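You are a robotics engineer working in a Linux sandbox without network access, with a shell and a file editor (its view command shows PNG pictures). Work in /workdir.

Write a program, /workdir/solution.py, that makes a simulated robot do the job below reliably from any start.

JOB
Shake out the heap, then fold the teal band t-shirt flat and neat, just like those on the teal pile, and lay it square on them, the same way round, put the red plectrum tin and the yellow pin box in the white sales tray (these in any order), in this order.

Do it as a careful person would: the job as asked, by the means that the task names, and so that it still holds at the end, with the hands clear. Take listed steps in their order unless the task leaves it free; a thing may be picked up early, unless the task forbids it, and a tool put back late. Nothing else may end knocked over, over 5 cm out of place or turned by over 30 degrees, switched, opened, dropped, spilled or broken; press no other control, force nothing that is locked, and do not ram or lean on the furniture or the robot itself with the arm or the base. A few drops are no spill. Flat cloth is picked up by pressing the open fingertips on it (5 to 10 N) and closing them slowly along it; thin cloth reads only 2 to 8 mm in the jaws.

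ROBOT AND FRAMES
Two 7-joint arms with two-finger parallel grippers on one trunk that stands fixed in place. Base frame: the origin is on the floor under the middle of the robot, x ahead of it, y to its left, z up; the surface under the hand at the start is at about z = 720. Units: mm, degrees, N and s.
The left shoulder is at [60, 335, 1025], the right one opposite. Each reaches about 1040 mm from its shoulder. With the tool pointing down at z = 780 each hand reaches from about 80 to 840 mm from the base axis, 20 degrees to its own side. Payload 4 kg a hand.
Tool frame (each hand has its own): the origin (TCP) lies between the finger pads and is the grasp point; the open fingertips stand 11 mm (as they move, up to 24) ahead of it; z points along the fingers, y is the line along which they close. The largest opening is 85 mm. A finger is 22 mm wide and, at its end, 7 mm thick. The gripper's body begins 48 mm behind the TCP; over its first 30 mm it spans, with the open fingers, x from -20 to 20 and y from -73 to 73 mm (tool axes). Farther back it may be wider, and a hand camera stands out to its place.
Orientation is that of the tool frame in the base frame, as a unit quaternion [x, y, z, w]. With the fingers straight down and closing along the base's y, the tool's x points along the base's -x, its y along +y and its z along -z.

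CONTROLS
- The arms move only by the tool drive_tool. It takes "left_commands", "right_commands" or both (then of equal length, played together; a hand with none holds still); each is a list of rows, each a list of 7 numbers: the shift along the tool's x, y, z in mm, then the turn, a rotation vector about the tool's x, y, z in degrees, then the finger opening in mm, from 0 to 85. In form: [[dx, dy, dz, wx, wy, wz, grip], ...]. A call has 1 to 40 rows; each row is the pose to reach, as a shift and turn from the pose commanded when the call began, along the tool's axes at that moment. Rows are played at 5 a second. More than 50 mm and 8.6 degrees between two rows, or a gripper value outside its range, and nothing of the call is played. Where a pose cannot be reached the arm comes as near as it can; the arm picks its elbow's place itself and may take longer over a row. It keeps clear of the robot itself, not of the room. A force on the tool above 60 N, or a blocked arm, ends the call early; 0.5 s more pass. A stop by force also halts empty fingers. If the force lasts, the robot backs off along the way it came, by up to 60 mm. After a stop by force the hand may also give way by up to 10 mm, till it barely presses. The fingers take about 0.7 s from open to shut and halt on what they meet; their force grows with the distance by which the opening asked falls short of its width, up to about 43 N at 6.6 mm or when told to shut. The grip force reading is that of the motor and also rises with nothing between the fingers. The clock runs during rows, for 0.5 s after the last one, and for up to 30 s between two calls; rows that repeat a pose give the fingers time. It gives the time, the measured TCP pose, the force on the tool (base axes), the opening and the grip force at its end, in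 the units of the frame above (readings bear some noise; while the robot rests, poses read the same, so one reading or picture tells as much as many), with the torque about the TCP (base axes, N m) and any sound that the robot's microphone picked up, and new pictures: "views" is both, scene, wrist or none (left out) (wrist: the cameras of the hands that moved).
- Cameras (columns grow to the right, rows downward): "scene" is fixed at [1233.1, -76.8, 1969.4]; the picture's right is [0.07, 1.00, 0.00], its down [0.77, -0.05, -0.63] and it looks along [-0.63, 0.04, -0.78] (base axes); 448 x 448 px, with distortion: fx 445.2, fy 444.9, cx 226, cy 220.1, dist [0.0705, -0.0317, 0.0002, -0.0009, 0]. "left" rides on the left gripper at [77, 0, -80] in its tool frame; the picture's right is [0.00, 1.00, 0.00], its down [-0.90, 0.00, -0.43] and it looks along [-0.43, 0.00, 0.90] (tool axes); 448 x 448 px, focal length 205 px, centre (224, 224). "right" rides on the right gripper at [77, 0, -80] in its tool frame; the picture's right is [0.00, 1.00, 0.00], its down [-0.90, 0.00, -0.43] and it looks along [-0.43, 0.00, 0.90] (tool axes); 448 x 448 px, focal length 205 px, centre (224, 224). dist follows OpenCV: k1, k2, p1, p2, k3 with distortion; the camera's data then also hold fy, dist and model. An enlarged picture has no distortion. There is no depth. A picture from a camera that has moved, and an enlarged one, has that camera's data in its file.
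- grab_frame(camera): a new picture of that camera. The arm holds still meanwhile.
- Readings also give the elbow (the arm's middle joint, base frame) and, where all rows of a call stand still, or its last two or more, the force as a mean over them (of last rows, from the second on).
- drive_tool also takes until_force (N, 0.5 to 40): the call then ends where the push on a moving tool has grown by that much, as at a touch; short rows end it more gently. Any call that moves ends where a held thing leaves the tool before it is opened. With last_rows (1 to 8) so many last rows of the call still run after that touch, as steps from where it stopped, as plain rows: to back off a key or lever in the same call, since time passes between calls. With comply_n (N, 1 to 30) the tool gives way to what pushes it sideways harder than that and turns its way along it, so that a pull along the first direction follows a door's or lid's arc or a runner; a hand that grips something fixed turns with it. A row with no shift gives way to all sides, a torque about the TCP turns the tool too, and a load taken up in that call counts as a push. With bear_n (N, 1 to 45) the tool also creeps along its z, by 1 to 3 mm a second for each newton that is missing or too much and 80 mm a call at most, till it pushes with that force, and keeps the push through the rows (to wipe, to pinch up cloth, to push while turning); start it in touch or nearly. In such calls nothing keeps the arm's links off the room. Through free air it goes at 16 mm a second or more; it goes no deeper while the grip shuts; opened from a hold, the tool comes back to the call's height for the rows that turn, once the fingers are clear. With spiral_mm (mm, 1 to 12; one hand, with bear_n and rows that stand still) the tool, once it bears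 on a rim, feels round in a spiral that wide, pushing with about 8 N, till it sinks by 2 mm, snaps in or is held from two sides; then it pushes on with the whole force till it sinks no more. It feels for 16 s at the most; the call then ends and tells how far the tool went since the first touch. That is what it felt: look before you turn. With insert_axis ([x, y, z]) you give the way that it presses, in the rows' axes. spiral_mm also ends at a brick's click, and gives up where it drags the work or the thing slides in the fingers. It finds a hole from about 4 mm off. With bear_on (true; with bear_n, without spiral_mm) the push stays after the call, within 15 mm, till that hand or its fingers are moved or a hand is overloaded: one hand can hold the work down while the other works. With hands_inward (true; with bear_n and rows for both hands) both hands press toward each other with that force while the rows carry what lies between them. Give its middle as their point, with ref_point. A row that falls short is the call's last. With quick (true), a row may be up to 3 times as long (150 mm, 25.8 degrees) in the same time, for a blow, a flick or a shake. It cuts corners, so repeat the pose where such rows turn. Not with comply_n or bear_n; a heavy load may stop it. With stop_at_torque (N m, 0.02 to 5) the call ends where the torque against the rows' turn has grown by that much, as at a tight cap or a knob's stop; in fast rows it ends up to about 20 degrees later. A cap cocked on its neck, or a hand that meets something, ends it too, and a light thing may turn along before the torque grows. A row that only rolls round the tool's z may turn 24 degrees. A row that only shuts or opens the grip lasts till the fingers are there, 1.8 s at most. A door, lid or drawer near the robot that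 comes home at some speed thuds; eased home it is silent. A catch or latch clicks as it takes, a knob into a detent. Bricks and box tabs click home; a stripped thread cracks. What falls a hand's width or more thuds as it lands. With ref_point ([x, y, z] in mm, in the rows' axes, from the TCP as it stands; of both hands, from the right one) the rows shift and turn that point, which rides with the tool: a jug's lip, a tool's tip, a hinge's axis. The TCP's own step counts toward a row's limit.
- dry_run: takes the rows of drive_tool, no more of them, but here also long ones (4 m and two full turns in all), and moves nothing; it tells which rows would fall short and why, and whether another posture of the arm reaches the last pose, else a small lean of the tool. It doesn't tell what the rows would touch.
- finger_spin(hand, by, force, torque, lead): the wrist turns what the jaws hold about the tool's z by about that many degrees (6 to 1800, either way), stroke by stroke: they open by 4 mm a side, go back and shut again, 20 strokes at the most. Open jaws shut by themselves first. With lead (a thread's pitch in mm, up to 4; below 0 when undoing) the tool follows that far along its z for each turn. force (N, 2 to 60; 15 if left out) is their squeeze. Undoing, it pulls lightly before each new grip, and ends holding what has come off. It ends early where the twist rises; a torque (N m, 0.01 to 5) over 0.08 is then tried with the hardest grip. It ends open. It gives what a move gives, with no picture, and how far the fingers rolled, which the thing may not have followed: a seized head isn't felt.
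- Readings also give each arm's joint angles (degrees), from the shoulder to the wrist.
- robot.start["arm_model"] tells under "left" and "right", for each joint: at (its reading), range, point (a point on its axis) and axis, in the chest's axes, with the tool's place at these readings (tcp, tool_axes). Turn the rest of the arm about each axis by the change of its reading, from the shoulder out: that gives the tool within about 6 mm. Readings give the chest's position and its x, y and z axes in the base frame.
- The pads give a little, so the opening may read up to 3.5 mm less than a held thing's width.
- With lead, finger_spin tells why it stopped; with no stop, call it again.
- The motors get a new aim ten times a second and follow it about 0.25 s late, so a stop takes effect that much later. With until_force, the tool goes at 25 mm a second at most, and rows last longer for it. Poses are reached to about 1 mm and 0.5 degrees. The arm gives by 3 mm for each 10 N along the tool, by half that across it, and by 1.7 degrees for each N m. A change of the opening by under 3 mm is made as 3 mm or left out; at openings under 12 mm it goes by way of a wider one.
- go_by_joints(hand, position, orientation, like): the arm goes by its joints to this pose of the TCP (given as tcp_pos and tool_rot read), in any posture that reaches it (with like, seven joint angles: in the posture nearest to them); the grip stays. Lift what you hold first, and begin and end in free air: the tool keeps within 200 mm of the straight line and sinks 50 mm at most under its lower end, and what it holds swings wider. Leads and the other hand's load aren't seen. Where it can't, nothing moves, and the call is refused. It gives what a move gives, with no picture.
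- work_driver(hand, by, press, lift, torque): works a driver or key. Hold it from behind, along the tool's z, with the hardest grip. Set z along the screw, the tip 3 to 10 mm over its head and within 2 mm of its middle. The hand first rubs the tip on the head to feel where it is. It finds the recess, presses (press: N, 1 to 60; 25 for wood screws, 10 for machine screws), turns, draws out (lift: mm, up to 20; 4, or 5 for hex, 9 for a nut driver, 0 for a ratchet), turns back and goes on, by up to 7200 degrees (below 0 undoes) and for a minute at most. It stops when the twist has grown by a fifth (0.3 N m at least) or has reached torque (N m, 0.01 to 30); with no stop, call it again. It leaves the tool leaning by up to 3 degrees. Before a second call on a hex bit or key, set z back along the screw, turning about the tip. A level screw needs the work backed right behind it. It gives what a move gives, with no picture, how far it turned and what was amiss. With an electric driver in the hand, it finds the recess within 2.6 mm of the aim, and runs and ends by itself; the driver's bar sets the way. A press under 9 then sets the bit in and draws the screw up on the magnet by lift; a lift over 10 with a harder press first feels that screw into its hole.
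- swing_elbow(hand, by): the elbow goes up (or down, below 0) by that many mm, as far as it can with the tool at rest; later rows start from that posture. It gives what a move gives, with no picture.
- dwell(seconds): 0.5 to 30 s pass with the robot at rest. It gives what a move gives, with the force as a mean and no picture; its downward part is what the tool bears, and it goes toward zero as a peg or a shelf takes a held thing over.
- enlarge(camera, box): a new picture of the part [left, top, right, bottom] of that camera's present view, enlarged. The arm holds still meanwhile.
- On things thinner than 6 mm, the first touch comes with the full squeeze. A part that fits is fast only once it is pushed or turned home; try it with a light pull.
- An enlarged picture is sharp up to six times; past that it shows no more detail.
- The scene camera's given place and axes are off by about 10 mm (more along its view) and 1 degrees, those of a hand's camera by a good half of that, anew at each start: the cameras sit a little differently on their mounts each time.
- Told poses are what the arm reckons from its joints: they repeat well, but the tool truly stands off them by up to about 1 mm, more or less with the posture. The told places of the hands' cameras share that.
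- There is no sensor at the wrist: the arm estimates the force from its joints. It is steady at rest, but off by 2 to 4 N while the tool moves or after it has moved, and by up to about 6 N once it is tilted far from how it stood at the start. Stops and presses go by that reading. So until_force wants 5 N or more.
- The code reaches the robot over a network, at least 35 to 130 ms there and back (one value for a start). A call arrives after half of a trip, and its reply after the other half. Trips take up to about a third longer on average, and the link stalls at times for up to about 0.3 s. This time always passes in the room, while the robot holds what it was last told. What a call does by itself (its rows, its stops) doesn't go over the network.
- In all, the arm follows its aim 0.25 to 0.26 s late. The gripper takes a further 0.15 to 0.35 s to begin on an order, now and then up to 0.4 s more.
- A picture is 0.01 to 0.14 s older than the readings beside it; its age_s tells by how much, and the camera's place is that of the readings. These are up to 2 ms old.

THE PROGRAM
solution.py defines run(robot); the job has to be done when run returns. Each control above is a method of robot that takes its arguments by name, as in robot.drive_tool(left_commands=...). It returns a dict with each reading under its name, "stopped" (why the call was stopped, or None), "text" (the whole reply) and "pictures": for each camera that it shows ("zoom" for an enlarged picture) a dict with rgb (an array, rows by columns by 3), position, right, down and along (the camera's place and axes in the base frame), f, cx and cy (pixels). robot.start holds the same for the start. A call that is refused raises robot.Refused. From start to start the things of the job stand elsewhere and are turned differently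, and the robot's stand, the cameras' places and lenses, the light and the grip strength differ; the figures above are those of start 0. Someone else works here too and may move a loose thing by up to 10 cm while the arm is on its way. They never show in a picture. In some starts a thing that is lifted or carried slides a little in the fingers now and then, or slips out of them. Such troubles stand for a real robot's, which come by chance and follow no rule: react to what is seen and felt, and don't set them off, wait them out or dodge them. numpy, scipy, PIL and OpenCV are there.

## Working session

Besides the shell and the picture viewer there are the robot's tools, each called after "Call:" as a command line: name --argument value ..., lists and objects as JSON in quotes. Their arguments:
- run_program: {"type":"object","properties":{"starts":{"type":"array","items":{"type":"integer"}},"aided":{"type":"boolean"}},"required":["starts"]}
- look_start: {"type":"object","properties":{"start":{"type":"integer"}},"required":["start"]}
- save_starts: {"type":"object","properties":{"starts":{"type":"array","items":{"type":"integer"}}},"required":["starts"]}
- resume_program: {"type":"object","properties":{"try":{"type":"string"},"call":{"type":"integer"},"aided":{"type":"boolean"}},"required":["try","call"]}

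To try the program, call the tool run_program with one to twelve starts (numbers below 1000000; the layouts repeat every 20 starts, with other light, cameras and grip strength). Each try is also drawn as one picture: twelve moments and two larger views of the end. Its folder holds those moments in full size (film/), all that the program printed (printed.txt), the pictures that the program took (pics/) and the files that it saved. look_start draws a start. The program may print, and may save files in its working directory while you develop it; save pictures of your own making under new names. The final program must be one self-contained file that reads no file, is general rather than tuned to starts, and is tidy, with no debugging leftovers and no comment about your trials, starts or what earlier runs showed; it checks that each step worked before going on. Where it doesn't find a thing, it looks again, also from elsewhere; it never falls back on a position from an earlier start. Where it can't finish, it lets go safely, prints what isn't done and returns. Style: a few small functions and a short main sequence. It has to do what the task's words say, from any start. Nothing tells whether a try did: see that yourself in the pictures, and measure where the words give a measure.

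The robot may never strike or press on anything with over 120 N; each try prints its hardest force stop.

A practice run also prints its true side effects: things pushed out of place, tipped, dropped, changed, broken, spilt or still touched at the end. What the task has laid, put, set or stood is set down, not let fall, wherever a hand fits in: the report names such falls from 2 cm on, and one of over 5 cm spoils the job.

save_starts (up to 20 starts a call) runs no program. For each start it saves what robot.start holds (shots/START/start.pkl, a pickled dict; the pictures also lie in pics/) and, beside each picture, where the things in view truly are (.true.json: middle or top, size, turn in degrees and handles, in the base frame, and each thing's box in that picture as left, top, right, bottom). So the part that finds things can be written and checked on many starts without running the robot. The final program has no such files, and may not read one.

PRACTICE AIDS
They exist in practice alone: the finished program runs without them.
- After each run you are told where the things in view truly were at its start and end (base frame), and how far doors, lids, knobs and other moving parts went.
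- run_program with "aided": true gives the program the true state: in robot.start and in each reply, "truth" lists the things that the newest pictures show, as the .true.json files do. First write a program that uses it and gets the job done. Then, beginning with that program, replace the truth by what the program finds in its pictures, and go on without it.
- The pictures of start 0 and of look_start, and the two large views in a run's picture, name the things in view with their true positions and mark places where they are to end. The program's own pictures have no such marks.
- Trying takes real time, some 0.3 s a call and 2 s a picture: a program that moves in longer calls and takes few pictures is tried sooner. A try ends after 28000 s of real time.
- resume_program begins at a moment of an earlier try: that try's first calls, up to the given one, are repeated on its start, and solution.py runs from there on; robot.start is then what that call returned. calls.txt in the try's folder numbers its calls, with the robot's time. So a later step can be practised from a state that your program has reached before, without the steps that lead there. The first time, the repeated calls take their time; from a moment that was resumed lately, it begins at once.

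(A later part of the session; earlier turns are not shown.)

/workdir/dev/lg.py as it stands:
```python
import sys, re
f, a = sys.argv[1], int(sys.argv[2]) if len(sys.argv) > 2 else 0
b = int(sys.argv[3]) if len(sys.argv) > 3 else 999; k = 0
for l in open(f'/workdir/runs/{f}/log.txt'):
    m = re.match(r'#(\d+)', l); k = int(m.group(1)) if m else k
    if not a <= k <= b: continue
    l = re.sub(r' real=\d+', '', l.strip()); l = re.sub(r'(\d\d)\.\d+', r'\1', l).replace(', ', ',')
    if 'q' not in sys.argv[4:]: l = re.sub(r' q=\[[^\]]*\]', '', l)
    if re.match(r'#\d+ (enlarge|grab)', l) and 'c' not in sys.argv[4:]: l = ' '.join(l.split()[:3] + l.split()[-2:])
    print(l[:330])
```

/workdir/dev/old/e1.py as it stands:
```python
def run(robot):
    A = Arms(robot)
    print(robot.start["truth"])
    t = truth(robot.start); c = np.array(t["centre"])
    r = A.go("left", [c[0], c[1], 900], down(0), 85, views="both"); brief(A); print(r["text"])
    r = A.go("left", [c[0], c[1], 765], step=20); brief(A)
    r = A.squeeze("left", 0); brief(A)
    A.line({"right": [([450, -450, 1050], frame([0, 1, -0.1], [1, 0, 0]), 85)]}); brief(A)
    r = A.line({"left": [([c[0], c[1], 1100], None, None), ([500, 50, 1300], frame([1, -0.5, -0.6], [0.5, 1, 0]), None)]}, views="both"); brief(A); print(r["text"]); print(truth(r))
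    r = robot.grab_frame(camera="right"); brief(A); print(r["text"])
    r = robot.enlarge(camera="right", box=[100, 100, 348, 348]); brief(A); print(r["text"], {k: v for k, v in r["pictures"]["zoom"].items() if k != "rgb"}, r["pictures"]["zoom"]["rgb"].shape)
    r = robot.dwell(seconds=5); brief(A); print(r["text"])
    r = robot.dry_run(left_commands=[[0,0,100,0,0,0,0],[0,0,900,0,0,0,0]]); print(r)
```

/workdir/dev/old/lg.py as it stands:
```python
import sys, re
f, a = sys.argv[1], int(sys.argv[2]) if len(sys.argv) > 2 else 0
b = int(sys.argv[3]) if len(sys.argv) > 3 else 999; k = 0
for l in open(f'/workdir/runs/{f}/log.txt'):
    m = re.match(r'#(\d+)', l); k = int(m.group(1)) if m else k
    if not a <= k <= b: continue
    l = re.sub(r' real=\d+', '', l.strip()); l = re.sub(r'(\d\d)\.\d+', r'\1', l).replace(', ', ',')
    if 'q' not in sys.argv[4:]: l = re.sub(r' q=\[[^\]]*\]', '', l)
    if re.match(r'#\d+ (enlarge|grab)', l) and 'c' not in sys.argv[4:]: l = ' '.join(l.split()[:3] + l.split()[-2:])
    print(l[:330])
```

```bash
cd /workdir; cat dev/shape.py dev/vision.py dev/dbg.py dev/e1.py
```

```text
# ---------------------------------------------------------------- the shirt's outline

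HEM, HALF_WIDTH = 420.0, 156.0
HALF_SHIRT = np.array([(-1, 0), (-8, 30), (-15, 44), (-1, 60), (31, 128), (85, 250), (171, 198), (161, HALF_WIDTH),
                       (HEM, HALF_WIDTH), (HEM, 0)])
SHIRT = np.vstack([HALF_SHIRT, HALF_SHIRT[-2:0:-1] * [1, -1]])


class Frame:
    """A level frame: places are told by their distance along its axis and to the left of that."""

    def __init__(self, origin, axis):
        self.origin, self.axis, self.left = np.asarray(origin, float), unit(axis), leftward(unit(axis))

    def spot(self, along, side):
        return self.origin + np.multiply.outer(along, self.axis) + np.multiply.outer(side, self.left)

    def local(self, places):
        return (np.asarray(places)[..., :2] - self.origin) @ np.array([self.axis, self.left]).T


class Outline:
    """The shirt as seen from above."""

    def __init__(self, views, bench, middle, height=3):
        self.grid, self.views = Grid(middle, 480, bench.ahead), views
        allowed = (bench.depth(self.grid.points) > 0) & (bench.lookup(bench.board, self.grid.points) < 0.5)
        cloth, bare, printed = False, False, []
        for view in views:
            rgb, shown = view.from_above(self.grid, bench.z + height)
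            teal = is_teal(rgb) & shown & allowed
            filled = ndimage.binary_fill_holes(morph(teal, cv2.MORPH_CLOSE, 2))
            cloth, bare = cloth | filled, bare | (shown & ~filled)
            printed.append(np.sum(filled & ~teal & (rgb[..., 0] > 0.9 * rgb[..., 1])) * CELL ** 2)
        parts = blobs(morph(cloth & ~bare, cv2.MORPH_OPEN, 1), 5000 / CELL ** 2)
        if not parts:
            raise Trouble("the shirt is not in sight")
        self.mask = min(parts, key=lambda part: np.linalg.norm(self.grid.points[part].mean(axis=0) - middle))
        self.points, self.print_shows = self.grid.points[self.mask], max(printed) > 1500
        self.free = self.points[bench.lookup(bench.gaps, self.points) > 15]
        self.inside = CELL * (ndimage.distance_transform_edt(self.mask) - ndimage.distance_transform_edt(~self.mask))

    def depth_in(self, places):
        return ndimage.map_coordinates(self.inside, np.moveaxis(self.grid.cells(places), -1, 0), order=1, mode="nearest")

    def tip(self, score):
        """The point of the cloth, clear of other things, that scores highest, and the direction from there into the cloth."""
        corner = self.free[np.argmax(score(self.free))]
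        return corner, unit(self.points[np.linalg.norm(self.points - corner, axis=1) < 50].mean(axis=0) - corner)

    def hem(self, ahead):
        """How nearly the end from which the cloth runs ahead has the shape of the hem, and the frame at its middle."""
        fits = []
        for turn in range(-40, 41):
            frame = Frame(np.zeros(2), heading(bearing(ahead) + turn))
            along, side = frame.local(self.points[::3]).T
            end = np.percentile(along, 0.5)
            band = side[along < end + 140]
            low, high = np.percentile(band, [1, 99])
            filled = 3 * len(band) * CELL ** 2 / (140 * max(high - low + 6, 2 * HALF_WIDTH - 20))
            fits.append((filled * min(1, (2 * HALF_WIDTH + 20) / (high - low)), Frame(frame.spot(end, (low + high) / 2), frame.axis)))
        return max(fits, key=lambda fit: fit[0])

    def shirt_frame(self, hem):
        """The frame at the neck, pointing to the hem, in which the flat shirt fits this outline best."""
        rim = np.vstack([np.linspace(a, b, int(np.linalg.norm(b - a) / 8) + 1, endpoint=False)
                         for a, b in zip(SHIRT, np.roll(SHIRT, -1, axis=0))])
        rim = rim[(np.abs(rim[:, 1]) < 170) & (rim[:, 0] < HEM - 30)]

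        def placed(p):
            return Frame(p[:2], heading(p[2]))

        fit = np.array([*hem.spot(HEM + 10, 0), bearing(-hem.axis)])
        for slack in (30, 10, 4):
            fit = optimize.least_squares(lambda p: np.arctan(self.depth_in(placed(p).spot(*rim.T)) / slack), fit,
                                         x_scale=[1, 1, 0.3], max_nfev=25).x
        return placed(fit)

    def edge(self, start, way):
        """The last place on the cloth, going from start along way."""
        places = start + np.outer(np.arange(0, 450.0), way)
        return places[np.argmax(self.depth_in(places) < 0)]

    def reach(self, frame, along, side):
        """How far the cloth extends to one side of the frame's axis, about that far along it."""
        a, b = frame.local(self.points).T
        return (side * b[np.abs(a - along) < 40]).max(initial=0)


def box_round(points, axis, play=20):
    """The frame at the middle of the tightest box round the points that lies near axis, and its length and width."""
    boxes = []
    for turn in np.arange(-play, play + 0.1, 0.5):
        frame = Frame(np.zeros(2), heading(bearing(axis) + turn))
        low, high = np.percentile(frame.local(points), [1, 99], axis=0)
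        boxes.append((Frame(frame.spot(*(low + high) / 2), frame.axis), (high - low) / 0.98))
    return min(boxes, key=lambda box: box[1].prod())


# ---------------------------------------------------------------- pictures

CAMERA_IN_TOOL = np.array([77.0, 0.0, -80.0]) - TIPS
CAMERA_AXES_IN_TOOL = np.array([[0, 1, 0], [-0.9026, 0, -0.4305], [-0.4305, 0, 0.9026]])
CELL = 2.0


class View:
    """A picture with its camera. The mount's error (shift in mm, turn in degrees, tool axes) is taken out."""

    def __init__(self, picture, hand=None, tool=None, mount=np.zeros(6)):
        self.picture, self.rgb, self.hand, self.tool = picture, picture["rgb"], hand, tool
        self.focal, self.middle = picture["f"], np.array([picture["cx"], picture["cy"]]) - 0.5
        self.correct(mount)

    def correct(self, mount):
        self.origin = np.array(self.picture["position"], float)
        self.axes = np.array([self.picture[k] for k in ("right", "down", "along")], float)
        if self.tool is not None:
            self.origin = self.origin + self.tool.apply(mount[:3])
            self.axes = Rotation.from_rotvec(self.tool.apply(mount[3:]), degrees=True).apply(self.axes)

    def pixels(self, points):
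        seen = (points - self.origin) @ self.axes.T
        return self.middle + self.focal * seen[..., :2] / np.maximum(seen[..., 2:], 1e-3)

    def rays(self, pixels):
        flat = (np.asarray(pixels, float) - self.middle) / self.focal
        return np.concatenate([flat, np.ones_like(flat[..., :1])], axis=-1) @ self.axes

    def on_level(self, pixels, z):
        rays = self.rays(pixels)
        return self.origin[:2] + rays[..., :2] * (z - self.origin[2]) / rays[..., 2:]

    def from_above(self, grid, z):
        """The picture laid on the grid at height z, and where it is neither cut off nor hidden by the fingers."""
        points = np.dstack([grid.points, np.full(grid.points.shape[:2], z)]).astype(np.float32)
        pixels = self.pixels(points).astype(np.float32)
        shown = ((pixels > 0) & (pixels < np.array(self.rgb.shape[1::-1]) - 1)).all(axis=-1)
        if self.tool is not None:
            right, down, along = np.moveaxis((points - self.origin) @ self.tool.apply(CAMERA_AXES_IN_TOOL).T, -1, 0)
            shown &= (down < 0.1 * along) | ((np.abs(right) < 0.25 * along) & (down < 0.6 * along))
        return cv2.remap(self.rgb, pixels, None, cv2.INTER_LINEAR), shown


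class Grid:
    """A square of level cells; rows run along ahead, columns to its left."""

    def __init__(self, middle, half, ahead=(1.0, 0.0), cell=CELL):
        self.cell, self.axes = cell, np.array([ahead, leftward(ahead)], float)
        self.corner = np.asarray(middle, float)[:2] - half * self.axes.sum(axis=0)
        self.points = self.place(np.moveaxis(np.indices((int(2 * half / cell),) * 2), 0, -1))

    def place(self, cells):
        return self.corner + np.asarray(cells) * self.cell @ self.axes

    def cells(self, places):
        return (np.asarray(places) - self.corner) @ self.axes.T / self.cell


def channels(rgb):
    return np.moveaxis(cv2.GaussianBlur(rgb, (3, 3), 0.7).astype(np.float32), -1, 0)


def is_teal(rgb):
    r, g, b = channels(rgb)
    return (g - r > 0.1 * (g + r) + 3) & (b < 1.3 * g) & (b > 0.6 * g)


def is_wood(rgb):
    r, g, b = channels(rgb)
    return (r - b > 0.12 * (r + b)) & (r > 0.95 * g) & (g > 0.52 * r) & (b > 0.22 * r) & (r > 45)


def disc(radius):
    return cv2.getStructuringElement(cv2.MORPH_ELLIPSE, (2 * int(radius) + 1,) * 2)


def morph(mask, how, radius):
    return cv2.morphologyEx(mask.astype(np.uint8), how, disc(radius)) > 0


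def blobs(mask, least):
    """The connected parts with at least so many cells, holes filled, the largest first."""
    count, labels, stats, _ = cv2.connectedComponentsWithStats(mask.astype(np.uint8))
    order = [i for i in np.argsort(-stats[:, cv2.CC_STAT_AREA]) if i and stats[i, cv2.CC_STAT_AREA] >= least]
    return [ndimage.binary_fill_holes(labels == i) for i in order]


class Eyes:
    """Aims the hand cameras and takes their pictures."""

    def __init__(self, arms):
        self.arms, self.mount = arms, {h: np.zeros(6) for h in HANDS}

    def view(self, hand, picture):
        return View(picture, hand, self.arms.rotation(hand), self.mount[hand])

    def whole(self, hand):
        return self.view(hand, self.arms.robot.grab_frame(camera=hand)["pictures"][hand])

    def close_up(self, hand, target, radius):
        tool = self.arms.rotation(hand)
        rim = np.array([target + at(radius * heading(a), 0) for a in range(0, 360, 30)])
        seen = tool.inv().apply(rim - self.arms.place(hand)) - CAMERA_IN_TOOL
        seen = seen @ CAMERA_AXES_IN_TOOL.T
        lens = self.arms.lens[hand]
        pixels = lens["middle"] + lens["focal"] * seen[:, :2] / np.maximum(seen[:, 2:], 1)
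        side = int(np.clip(np.ptp(pixels, axis=0).max(), lens["size"] / 6, lens["size"]))
        corner = np.clip((pixels.min(axis=0) + pixels.max(axis=0) - side) / 2, 0, lens["size"] - side).astype(int)
        reply = self.arms.robot.enlarge(camera=hand, box=[*corner.tolist(), *(corner + side).tolist()])
        return self.view(hand, reply["pictures"]["zoom"])

    def aim(self, hand, target, offset, yaw):
        """The pose with the camera at target + offset, or as near as the arm gets, looking at target."""
        camera = target + np.asarray(offset, float)
        inward, best, least = -at(self.arms.outward(hand, camera), 0), None, np.inf
        for back, up in sorted(product(range(-160, 500, 20), range(-100, 201, 20)), key=lambda s: np.hypot(*s)):
            if np.hypot(back, up) > least:
                break
            spot = camera + back * inward + [0, 0, up]
            sight = unit(target - spot)
            lean = unit(sight[:2]) * np.degrees(np.arccos(-sight[2])) - 7 * heading(yaw)
            place = spot - tool_rotation(yaw, lean).apply(CAMERA_IN_TOOL)
            if (cost := np.hypot(back, up) + 6 * self.arms.strain(hand, place, lean)) < least:
                best, least = Pose(place, yaw, lean, 85), cost
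        if best is None:
            raise Trouble(f"the {hand} camera cannot be aimed at {target.round()}")
        return best


# ---- development aids ----
import time as _time, pickle as _pickle, traceback as _tb
_T0 = _time.time(); _LOG = open("log.txt", "w"); _print = print; SCENE = {}; JOB = []
def log(*a):
    _print(*a, file=_LOG, flush=True)
def print(*a):
    log("PRINT", *a); _print(*a)
def truth(r, name="teal band t-shirt"):
    for x in r.get("truth") or []:
        if x["name"] == name: return x
class Spy:
    def __init__(s, robot):
        s.r = robot; s.start = dict(robot.start); s.Refused = robot.Refused; s.n = 0; s.last = dict(robot.start); s.seen = []
        if "arm_model" in s.start and all(h in s.start.get("pictures", {}) for h in ("left", "right", "scene")): SCENE["view"] = View(s.start["pictures"]["scene"])
        else:
            p = dict(f=205.1, cx=224., cy=224., rgb=np.zeros((448, 448, 3)))
            s.start.update({"arm_model": {"left": {"point": [0, [60, 335, 0]]}, "right": {"point": [0, [60, -335, 0]]}}, "pictures": {"left": p, "right": p}})
    def __getattr__(s, name):
        f = getattr(s.r, name)
        def call(**kw):
            try: r = f(**kw)
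            except s.Refused as e: log("REFUSED", name, e); raise
            s.n += 1; s.last.update(r)
            t = truth(r); s.seen += r.get('truth') or []
            who = "/".join(x.name for x in _tb.extract_stack() if x.filename.endswith("solution.py") and x.name not in ("call", "move", "play", "run", "move_both", "<lambda>", "<listcomp>", "<dictcomp>", "retry", "shirt_onto_pile", "close_up", "look_down", "__init__", "wrapped", "<module>"))
            if name in ("grab_frame", "enlarge"):
                for c, p in r["pictures"].items():
                    p = dict(p, hand=kw["camera"], tool=s.last.get(kw["camera"] + "_tool_rot"), all=r.get("truth"), who=who, mount=JOB[0].eyes.mount.get(kw["camera"]) if JOB else None)
                    _pickle.dump((p, t), open(f"pic{s.n:03d}.pkl", "wb"))
                log(f"#{s.n} {name} {kw.get('camera')}", *([t["own_corners"], t["neck"], t["lies_open"], t["top_z"]] if t else ["-", "-"]), "@" + who)
            else:
                hs = [h for h in ("left", "right") if h + "_commands" in kw or kw.get("hand") == h] or ["left", "right"]
                extra = [l for l in r["text"].split("\n") if not l.startswith(("left_", "right_", "chest", "time_s", "left joints", "right joints", "stops so far"))]
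                n = max([len(kw.get(h + "_commands", [])) for h in hs])
                log(f"#{s.n} t={r['time_s']} real={_time.time()-_T0:.0f} n={n}", *[f"{h[0]} {r[h+'_tcp_pos']} F{r[h+'_ft_force']} o={r[h+'_opening']} q={[round(q) for q in r[h+'_joint angles']]}" for h in hs], *["!" + e for e in extra if e], "@" + who)
            return r
        return call
def snap(job, target=None, radius=290):
    target = job.bench.above(job.work.spot(215, 0), 20) if target is None else target
    v = SCENE["view"]; c = v.pixels(target); r = min(220, int(radius * v.focal / np.linalg.norm(target - v.origin)))
    x, y = np.clip(c - r, 0, 448 - 2 * r).astype(int).tolist()
    job.arms.robot.enlarge(camera="scene", box=[x, y, x + 2 * r, y + 2 * r])
def flat(o):
    return {k: ("F", v.origin, v.axis) if isinstance(v, Frame) else v for k, v in o.__dict__.items() if k not in ("arms", "eyes", "bench", "pile", "outline", "grid", "gaps")}
def dump(job):
    _pickle.dump((flat(job), flat(job.bench), flat(job.pile), job.eyes.mount, SCENE["view"].picture | {"rgb": None}), open("bench.pkl", "wb"))
def restore(arms, text):
    import zlib, base64
    j, b, p, mount, scene = _pickle.loads(zlib.decompress(base64.b64decode(text)))
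    p.setdefault("board_size", np.array([320, p.get("board_width", 0)]))
    def make(cls, d):
        o = cls.__new__(cls); o.__dict__.update({k: Frame(*v[1:]) if isinstance(v, tuple) and v[0] == "F" else v for k, v in d.items()}); return o
    job = make(Job, j); job.arms, job.eyes, job.bench, job.pile, job.outline = arms, Eyes(arms), make(Bench, b), make(Pile, p), None
    job.eyes.mount = mount; b = job.bench; b.grid = Grid(b.origin + 400 * b.ahead, 700, b.ahead, 4)
    taken = morph(b.things, cv2.MORPH_CLOSE, 10) | b.board; b.gaps = (ndimage.distance_transform_edt(~taken) - ndimage.distance_transform_edt(taken)) * 4
    SCENE["view"] = View(scene); JOB[:] = [job]; dump(job)
    return job
def side_view(job, target, radius=140, hand="left"):
    arms = job.arms; left = SIDE[hand] * job.bench.left
    lean = -50 * left; place = target + at(230 * left, 30 if target[2] < 780 else 10)
    try:
        arms.move({hand: [Pose(place + [0, 0, 150], arms.easy_yaw(hand, place, job.bench.ahead), lean), Pose(place, None, lean)]})
        job.eyes.close_up(hand, target, radius)
    except Trouble as t: log("no side view", t)
def after(name, hook):
    real = globals()[name]
    def wrapped(*a, **k):
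        out = real(*a, **k); hook(out, *a, **k); return out
    globals()[name] = wrapped
_init = Job.__init__
def _job_init(job, arms):
    _init(job, arms); JOB[:] = [job]; dump(job); p = job.pile
    log("table", round(job.bench.z, 1), job.bench.origin.round(), round(bearing(job.bench.ahead), 1), "work", job.work.origin.round(),
        "pile", p.frame.origin.round(), round(bearing(p.frame.axis), 1), p.size.round(), round(p.top, 1), "board", p.board_middle.round(), p.board_size.round(), "shift", board_shift(job).round())
Job.__init__ = _job_init
after("box_round", lambda out, *a: log("box", out[0].origin.round(), round(bearing(out[0].axis), 1), out[1].round()))
after("find_thing", lambda out, job, name, *a: log("found", name, out.origin.round(1), round(bearing(out.axis))))
after("lies_flat", lambda out, o, f: log("flat", out, f.origin.round(), round(bearing(f.axis), 1), "print", o.print_shows))
_hem = Outline.hem
def _hem2(o, way):
    out = _hem(o, way); log("likeness", round(out[0], 2), way.round()); return out
Outline.hem = _hem2
def widths(job, f):
    a, b = f.local(job.outline.points).T
    log("widths", [(k, round(b[abs(a - k) < 6].max(initial=0)), round(b[abs(a - k) < 6].min(initial=0))) for k in (30, 100, 170, 250, 330, 400)], round(a.min()), round(a.max()))
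after("pinch_sides", lambda out, *a: log("pinched", [v.round() for v in out.values()]))
_fih = fold_in_half
def fold_in_half(job, f, *a):
    widths(job, f); return _fih(job, f, *a)
SIZE_PLAY = 40
after('shake', lambda out, job, hands, way: snap(job, job.bench.above(job.work.spot(130, 0), 220), 330) if len(hands) > 1 else None)
after("carry", lambda out, job, p, s, goal, top: (job.arms.move({h: job.rest(h) for h in HANDS}), snap(job, at(goal.origin, top), 170), side_view(job, at(goal.origin, top + 15), 130) if top > 750 else None))
after("teal_top", lambda out, *a: log("top", out[0].origin.round(), round(bearing(out[0].axis), 1), out[1].round()))
_sop = shirt_onto_pile
def shirt_onto_pile(job):
    try: _sop(job, TRIES)
    except Trouble as t: print("GAVE UP", t)
TRIES = 1
_run = run
def run(robot):
    _run(Spy(robot))


def run(robot):
    robot = Spy(robot); arms = Arms(robot)
    job = restore(arms, STATES[0] if robot.start["time_s"] < 112.5 else STATES[1]); bench = job.bench
    try:
        frame = lay_flat(job); fold(job, frame)
    except Trouble as t: print("GAVE UP", t)
```

```bash
cd /workdir; cat dev/calib.py dev/survey1.py dev/survey2.py dev/survey3.py dev/things.py; cat dev/show.py dev/state.py; ls runs/037_start1; cat runs/037_start1/printed.txt
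```

```text
def shared_marks(first, second, grid, z):
    """Pixels of the same marks in two views, and for those on bare wood the direction across its grain (else zero)."""
    maps, usable, wood = [], True, True
    for view in (first, second):
        rgb, shown = view.from_above(grid, z)
        tone = np.log(channels(rgb).sum(axis=0) + 20)
        maps.append(np.clip(128 + 500 * (tone - cv2.GaussianBlur(tone, (0, 0), 8)), 0, 255).astype(np.uint8))
        usable, wood = usable & morph(shown, cv2.MORPH_ERODE, 10), wood & morph(is_wood(rgb), cv2.MORPH_ERODE, 10)
    marks = cv2.goodFeaturesToTrack(maps[0], 300, 0.001, 12, mask=usable.astype(np.uint8), blockSize=9)
    if marks is None:
        return np.zeros((3, 0, 2))
    there, found, _ = cv2.calcOpticalFlowPyrLK(*maps, marks, None, winSize=(21, 21))
    back = cv2.calcOpticalFlowPyrLK(*maps[::-1], there, None, winSize=(21, 21))[0]
    marks, there, back = (cells[:, 0, ::-1] for cells in (marks, there, back))
    index = tuple(marks.astype(int).T)
    across = wood[index][:, None] * cv2.cornerEigenValsAndVecs(maps[0], 21, 5)[index][:, [3, 2]]
    good = (found[:, 0] > 0) & (np.linalg.norm(back - marks, axis=1) < 0.3)
    good &= np.abs(((there - marks) * across).sum(axis=1)) * grid.cell < 26
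    places = [np.insert(grid.place(cells[good]), 2, z, axis=1) for cells in (marks, there)]
    return first.pixels(places[0]), second.pixels(places[1]), across[good] @ grid.axes


def mount_errors(pairs, table):
    """The errors of both camera mounts that make the rays to shared marks meet, those on wood at the table."""
    def misfit(errors, slack):
        mounts, gaps = dict(zip(HANDS, errors.reshape(2, 6))), [errors / likely]
        for first, second, here, there, across in pairs:
            for view in (first, second):
                view.correct(mounts[view.hand])
            apart = ((first.on_level(here, table) - second.on_level(there, table)) * across).sum(axis=1)
            normal = np.cross(first.rays(here), second.rays(there))
            skew = normal @ (second.origin - first.origin) / np.linalg.norm(normal, axis=1)
            gaps.append(np.arctan(np.where(across.any(axis=1), apart, skew) / slack))
        return np.concatenate(gaps)

    errors, likely = np.zeros(12), np.tile([5, 5, 5, 0.5, 0.5, 0.5], 2)
    for slack in (10, 4, 2):
        errors = optimize.least_squares(misfit, errors, args=(slack,), max_nfev=12).x
    return dict(zip(HANDS, errors.reshape(2, 6)))


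def teal_things(views, table):
    """Rough places of the heap (teal with bare table round it) and the pile (teal with a board round it)."""
    grid, found = Grid((300, 0), 1200, cell=6), []
    for view in views:
        rgb, shown = view.from_above(grid, table + 55)
        wood = is_wood(rgb)
        for blob in blobs(morph(is_teal(rgb) & shown, cv2.MORPH_CLOSE, 1), 9000 / 36):
            ring = morph(blob, cv2.MORPH_DILATE, 6) & ~morph(blob, cv2.MORPH_DILATE, 1) & shown
            around = morph(blob, cv2.MORPH_DILATE, 25) & ~blob & shown
            if wood[around].mean() > 0.3:
                found.append((wood[ring].mean(), grid.points[blob].mean(axis=0)))
    bare, heap = max(found, key=lambda f: f[0], default=(0, None))
    piles = [place for share, place in found if share < 0.6 and np.linalg.norm(place - heap) > 300]
    return (heap, np.median(piles, axis=0)) if bare > 0.6 and piles else None


def near_edge(views, heap, pile, table):
    """The direction into the table and the point of its near edge before the gap between heap and pile."""
    middle = (heap + pile) / 2
    grid = Grid(middle, 360, leftward(unit(pile - heap)) * np.sign(leftward(pile - heap) @ middle), 3)
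    step, count = 0, 0
    for view in views:
        rgb, shown = view.from_above(grid, table)
        r, g, b = np.log(channels(rgb) + 6)
        shown = morph(shown & ~is_teal(rgb), cv2.MORPH_ERODE, 3)
        step, count = step + shown * np.clip(np.gradient(2 * r - b, axis=0), -0.1, 0.1), count + shown
    offsets, lines = grid.points - middle, []
    for turn in np.arange(-25, 25, 0.5):
        ahead = heading(bearing(grid.axes[0]) + turn)
        gap = np.abs(offsets @ leftward(ahead)) < 250
        rows = np.clip(offsets[gap] @ ahead / -3, 0, 120).astype(int)
        rise = np.bincount(rows, step[gap], 121) / (np.bincount(rows, count[gap], 121) + 60)
        lines += [(rise[row], -3 * (row + 0.5), ahead) for row in range(1, 120)]
    strongest = max(line[0] for line in lines)
    first = max(depth for rise, depth, _ in lines if rise > 0.6 * strongest)
    _, depth, ahead = max((line for line in lines if line[1] > first - 20), key=lambda line: line[0])
    return ahead, middle + depth * ahead


def things_on_table(views, grid, table, bare):
    """The cells that more of the views than not show in another colour than the bare place has."""
    votes = 0
    for view in views:
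        rgb, shown = view.from_above(grid, table)
        r, g, b = np.log(channels(rgb) + 4)
        sample = shown & (np.linalg.norm(grid.points - bare, axis=-1) < 120)
        if sample.any():
            warm, green = r - b, g - 0.62 * r - 0.38 * b
            glare = (g > np.median(g[sample]) + 0.1) & (warm > 0.05)
            odd = (warm < 0.5 * np.median(warm[sample])) & ~glare | (np.abs(green - np.median(green[sample])) > 0.13)
            votes = votes + shown * np.where(odd, 1.01, -1)
    return votes > 0


class Bench:
    """The table top. Places on it are told by their depth from the near edge and their distance left of the origin."""

    def __init__(self, z, ahead, origin, views):
        self.z, self.ahead, self.left, self.origin = z, ahead, leftward(ahead), origin
        self.grid = Grid(origin + 400 * ahead, 700, ahead, 4)
        self.things = things_on_table(views, self.grid, z, origin + 150 * ahead) & (self.depth(self.grid.points) > 20)
        self.things = morph(self.things, cv2.MORPH_OPEN, 1)
        self.board = self.things

    def sort_things(self, heap, pile):
        """Forgets the heap and notes which of the other things is the board."""
        count, labels = cv2.connectedComponents(self.things.astype(np.uint8))
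        near = [np.isin(labels, labels[self.things & (np.linalg.norm(self.grid.points - p, axis=-1) < 60)]) for p in (heap, pile)]
        self.things, self.board = self.things & ~near[0], ndimage.binary_fill_holes(near[1])
        taken = morph(self.things, cv2.MORPH_CLOSE, 10) | self.board
        self.gaps = (ndimage.distance_transform_edt(~taken) - ndimage.distance_transform_edt(taken)) * self.grid.cell

    def lookup(self, layer, places):
        return ndimage.map_coordinates(layer.astype(float), np.moveaxis(self.grid.cells(places), -1, 0), order=1, mode="nearest")

    def clearance(self, places):
        return self.lookup(self.gaps, np.reshape(places, (-1, 2))).min()

    def depth(self, places):
        return (np.asarray(places)[..., :2] - self.origin) @ self.ahead

    def spot(self, depth, side):
        return self.origin + depth * self.ahead + side * self.left

    def above(self, place, height):
        return at(place, self.z + height)


def feel_top(arms, hand, place, guess):
    """The height of the top at that place, by a light touch."""
    arms.move({hand: [Pose(at(place, guess + 100), grip=0), Pose(at(place, guess + 30))], OTHER[hand]: [rest_pose(arms, OTHER[hand], at(place, guess))]})
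    start = arms.pose(hand)
    path = [Pose(start.place - [0, 0, 5 * k], start.yaw, start.lean, 0) for k in range(1, 17)]
    if not arms.play({hand: path}, until_force=7)["stopped"]:
        raise Trouble("no top was felt")
    return arms.place(hand)[2] - tip_drop(start.lean)


def tip_drop(lean):
    """How far the edge of a leaning fingertip is below its middle."""
    return 11 * np.sin(np.radians(np.hypot(*lean)))


def rest_pose(arms, hand, busy):
    """High up on the hand's own side, well away from a place on the table where the other hand works."""
    side = SIDE[hand] * max(SIDE[hand] * arms.shoulder[hand][1] + 120, SIDE[hand] * busy[1] + 500)
    place = np.array([arms.shoulder[hand][0] + 450, side, busy[2] + 380])
    return Pose(place, arms.easy_yaw(hand, place), None, 85)


def look_down(eyes, target, left, radius, hands=HANDS):
    """Close-ups of target by the hands, from either side above it."""
    arms = eyes.arms
    offset = {h: at(SIDE[h] * 170 * left * (len(hands) - 1), 200 + 0.9 * radius) for h in hands}
    arms.move({h: [Pose(at(arms.place(h), max(arms.place(h)[2], target[2] + 110))),
                   eyes.aim(h, target, offset[h], arms.easy_yaw(h, target + offset[h], left))] for h in hands})
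    return [eyes.close_up(h, target, radius) for h in hands]


def survey(arms, eyes, pictures):
    """Finds heap and pile, takes the cameras' errors out and maps the table between the two."""
    found = teal_things([eyes.view(h, pictures[h]) for h in HANDS] + [View(pictures["scene"])], TABLE_GUESS)
    if found is None:
        raise Trouble("the heap and the pile were not found")
    heap, pile = found
    middle, left = (heap + pile) / 2, unit(heap - pile) * np.sign(leftward(pile) @ heap)
    ahead = -leftward(left)
    targets = dict(zip(HANDS, sorted((heap, pile), key=lambda p: -p @ left)))
    near = {h: [] for h in HANDS}
    for turn, depth, inward in ((-90, -100, 0), (90, 50, 0), (0, 0, 110)):
        arms.move({h: [eyes.aim(h, at(p, TABLE_GUESS), at(depth * ahead - SIDE[h] * inward * left, 440),
                                arms.easy_yaw(h, p) + SIDE[h] * turn)] for h, p in targets.items()})
        for h, p in targets.items():
            near[h].append(eyes.close_up(h, at(p, TABLE_GUESS + 30), 240))
    wide = look_down(eyes, at(middle + 40 * ahead, TABLE_GUESS), left, 360) + [eyes.whole(h) for h in HANDS]
    hand = min(HANDS, key=lambda h: abs(np.linalg.norm(middle - arms.shoulder[h][:2]) - 500))
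    table = feel_top(arms, hand, middle, TABLE_GUESS)
    pairs = [(a, b, targets[h]) for h in HANDS for a, b in combinations(near[h], 2)] + [(*wide[:2], middle)]
    eyes.mount = mount_errors([(a, b, *shared_marks(a, b, Grid(p, 350), table)) for a, b, p in pairs], table)
    for view in wide:
        view.correct(eyes.mount[view.hand])
    bench = Bench(table, *near_edge(wide[2:], heap, pile, table), wide)
    bench.sort_things(heap, pile)
    return bench, heap, pile


# ---------------------------------------------------------------- the pile, its board and the small things

TIN, BOX, TRAY = "red plectrum tin", "yellow pin box", "white sales tray"
SIZES = {TIN: (42, 42, 20), BOX: (46, 34, 22), TRAY: (130, 75, 16)}
BOARD_HEIGHT, TRAY_FLOOR = 28.0, 4.0


def colour_of(name, rgb):
    """How red, yellow or white each cell is."""
    r, g, b = channels(rgb)
    if name == TRAY:
        return (np.minimum(r, b) - 0.7 * np.abs(r - b)) / 255
    return np.maximum(r - np.maximum(g, b) if name == TIN else np.minimum(r, g) - b, 0) / (r + g + b + 40)


def shape_of(points):
    """The frame along the longer side of the points' tightest box, that box's sides, and the share of it that their hull fills."""
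    hull = cv2.convexHull(points.astype(np.float32))
    middle, sides, turn = cv2.minAreaRect(hull)
    return Frame(middle, heading(turn + 90 * (sides[1] > sides[0]))), np.sort(sides)[::-1], cv2.contourArea(hull) / np.prod(sides)


def spot_thing(name, view, near, floor):
    """The frame of the blob round near that has the thing's colour and is most like it in shape, or None."""
    grid, size, found = Grid(near, 240, cell=1), np.array(SIZES[name][:2]), []
    rgb, shown = view.from_above(grid, floor + SIZES[name][2])
    colour = colour_of(name, rgb) * shown
    for level in np.linspace(0.15, 0.9, 16) if name == TRAY else np.linspace(0.08, 0.38, 11):
        mask = ndimage.binary_fill_holes(morph(colour > level, cv2.MORPH_CLOSE, 3))
        for blob in blobs(morph(mask, cv2.MORPH_OPEN, 0 if name == TRAY else 3), 0.25 * size.prod()):
            frame, sides, filled = shape_of(grid.points[blob])
            misfit = np.abs(sides - size - 0.5).max() / (5 + 0.07 * size[0]) + 3 * abs(filled - (0.8 if name == TIN else 0.97))
            if misfit < 1.3 and shown[morph(blob, cv2.MORPH_DILATE, 3)].all():
                found.append((misfit + np.linalg.norm(frame.origin - near) / 300, frame))
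    return min(found, key=lambda f: f[0], default=(0, None))[1]


def teal_top(view, near, z, ahead):
    """The frame and size of the teal top at height z that is nearest to near."""
    grid = Grid(near, 300)
    rgb, shown = view.from_above(grid, z)
    parts = blobs(morph(is_teal(rgb) & shown, cv2.MORPH_CLOSE, 2), 15000 / CELL ** 2)
    if not parts:
        raise Trouble("the pile is not in sight")
    return box_round(min((grid.points[part] for part in parts), key=lambda p: np.linalg.norm(p.mean(axis=0) - near)), ahead, 44)


def board_under(view, pile, bench):
    """The frame and size of the board on which the pile lies."""
    grid = Grid(pile.origin, 300, pile.axis)
    things = things_on_table([view], grid, bench.z + BOARD_HEIGHT, pile.spot(0, 270)) & (bench.depth(grid.points) > 15)
    under = np.linalg.norm(grid.points - pile.origin, axis=-1) < 80
    parts = [part for part in blobs(morph(things, cv2.MORPH_OPEN, 5), 1) if part[under].any()]
    if not parts:
        raise Trouble("the board is not in sight")
    return box_round(grid.points[parts[0]], pile.axis, 2)
"""show.py RUN [cols] [size] [first]: scene snaps as they are, left pictures from above."""
import sys, re, pickle, numpy as np, cv2, os
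sys.path.insert(0, '/workdir/dev'); import vis
runs = sys.argv[1].split(','); cols, size, first = [int(a) for a in sys.argv[2:5]] + [4, 400, 0][len(sys.argv[2:5]):]; ims = []
pat = sys.argv[5] if len(sys.argv) > 5 else ''
for run in runs:
  mine = []
  for l in open(f'/workdir/runs/{run}/log.txt'):
    m = re.match(r'#(\d+) enlarge (\w+)', l)
    if not m or not re.search(pat, l.split('@')[-1]): continue
    k, cam = int(m.group(1)), m.group(2); raw = cam == 'scene' or 'side_view' in l
    if cam == 'right' and not raw and 'find' not in l or cam == 'right' and 'find_packet' in l: continue
    p, t = pickle.load(open(f'/workdir/runs/{run}/pic{k:03d}.pkl', 'rb'))
    if raw or not t: im = cv2.resize(p['rgb'], (size, size), interpolation=cv2.INTER_AREA)
    else:
        c = t['centre']; half = 280 if "find" not in l else 170; cell = 2 * half / size
        im = cv2.resize(vis.top(p, c, half, cell, c[2]), (size, size))
        for j, q in enumerate(t['own_corners'] + [t['neck']]):
            px = (int((c[1] + half - q[1]) / cell), int((c[0] + half - q[0]) / cell)); cv2.circle(im, px, 2, (255, 0, 255), -1)
        cv2.line(im, (5, size - 6), (5 + int(50 / cell), size - 6), (255, 255, 255), 1)
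    cv2.putText(im, f"{run} #{k} top {t['top_z'] if t else ''}", (3, 12), 0, .4, (255, 255, 0), 1); mine.append(im)
  ims += mine[first:]
if os.path.exists('/workdir/v/b.png'): os.remove('/workdir/v/b.png')
vis.grid(ims, cols, '/workdir/v/b.png')
import sys, zlib, base64
S = [base64.b64encode(zlib.compress(open(f'/workdir/runs/{r}/bench.pkl','rb').read())).decode() for r in sys.argv[1:]]
open('/workdir/dev/_state.py','w').write('STATES = %r\n' % S)
bench.pkl
calls.txt
film
film.png
log.txt
pic002.pkl
pic003.pkl
pic018.pkl
pic019.pkl
pic031.pkl
pic032.pkl
pic041.pkl
pic042.pkl
pics
printed.txt
solution.py
The folded shirt measures 231 x 181 mm, those on the pile 214 x 186 mm.
```

```bash
cd /workdir; python dev/show.py 037_start1 4 400 0; cut -c1-260 runs/037_start1/log.txt | grep -v "^#" ; python dev/lg.py 037_start1 30 45
```

```text
likeness 1.01 [-1.  0.]
flat True [556.   2.] -0.4 print False
pinched [array([393., 125.]), array([393., 118.])]
pinched [array([ 92., 167.]), array([ 82., 163.])]
widths [(30, 75, -89), (100, 76, -86), (170, 78, -86), (250, 85, -87), (330, 83, -93), (400, 80, -88)] -4 426
box [780.  -6.] 3.5 [231. 181.]
PRINT The folded shirt measures 231 x 181 mm, those on the pile 214 x 186 mm.
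#30 t=169 n=5 l [684,141,1120] F[-0.2,-0.4,-2.3] o=85 r [683,-139,1120] F[-2.8,1.4,-1.1] o=84 @fold/fold_sides/look
#31 enlarge left 767 @fold/fold_sides/look
#32 enlarge right 767 @fold/fold_sides/look
widths [(30,75,-89),(100,76,-86),(170,78,-86),(250,85,-87),(330,83,-93),(400,80,-88)] -4 426
#33 t=172 n=6 l [578,78,752] F[-2.6,0.2,1.0] o=40 r [588,-87,753] F[-2.2,1.1,-0.8] o=39 @fold/fold_in_half/fold_in_half/pinch
#34 t=173 n=3 l [579,78,746] F[-1.7,0.5,2.2] o=40 r [589,-87,745] F[-2.3,1.0,4.3] o=39 @fold/fold_in_half/fold_in_half/pinch
#35 t=175 n=3 l [579,78,744] F[-1.5,0.2,7.1] o=40 r [591,-87,745] F[-2.0,0.4,7.5] o=40 @fold/fold_in_half/fold_in_half/pinch
#36 t=177 n=9 l [597,77,746] F[-2.3,0.7,7.9] o=3.6 r [607,-85,748] F[-5.1,3.1,7.2] o=4.5 @fold/fold_in_half/fold_in_half/pinch
#37 t=180 n=7 l [426,78,747] F[-0.2,0.5,-0.4] o=3.6 r [436,-87,748] F[-0.1,1.5,-0.4] o=4.5 @fold/fold_in_half/fold_in_half
#38 t=184 n=14 l [827,87,768] F[0.8,0.6,1.3] o=3.6 r [827,-96,769] F[-1.9,3.1,0.8] o=4.5 @fold/fold_in_half/fold_in_half/turn_over
#39 t=186 n=8 l [853,89,841] F[0.1,1.3,-0.6] o=24 r [852,-97,841] F[-1.4,0.9,0.5] o=24 @fold/fold_in_half/fold_in_half/turn_over/let_go
#40 t=189 n=7 l [700,130,1017] F[-0.7,1.5,0.1] o=85 r [701,-141,1018] F[-2.4,1.9,-0.2] o=85 @fold/find_packet/look
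#41 enlarge left 758 @fold/find_packet/look
#42 enlarge right 758 @fold/find_packet/look
box [780.  -6.] 3.5 [231. 181.]
PRINT The folded shirt measures 231 x 181 mm,those on the pile 214 x 186 mm.
```

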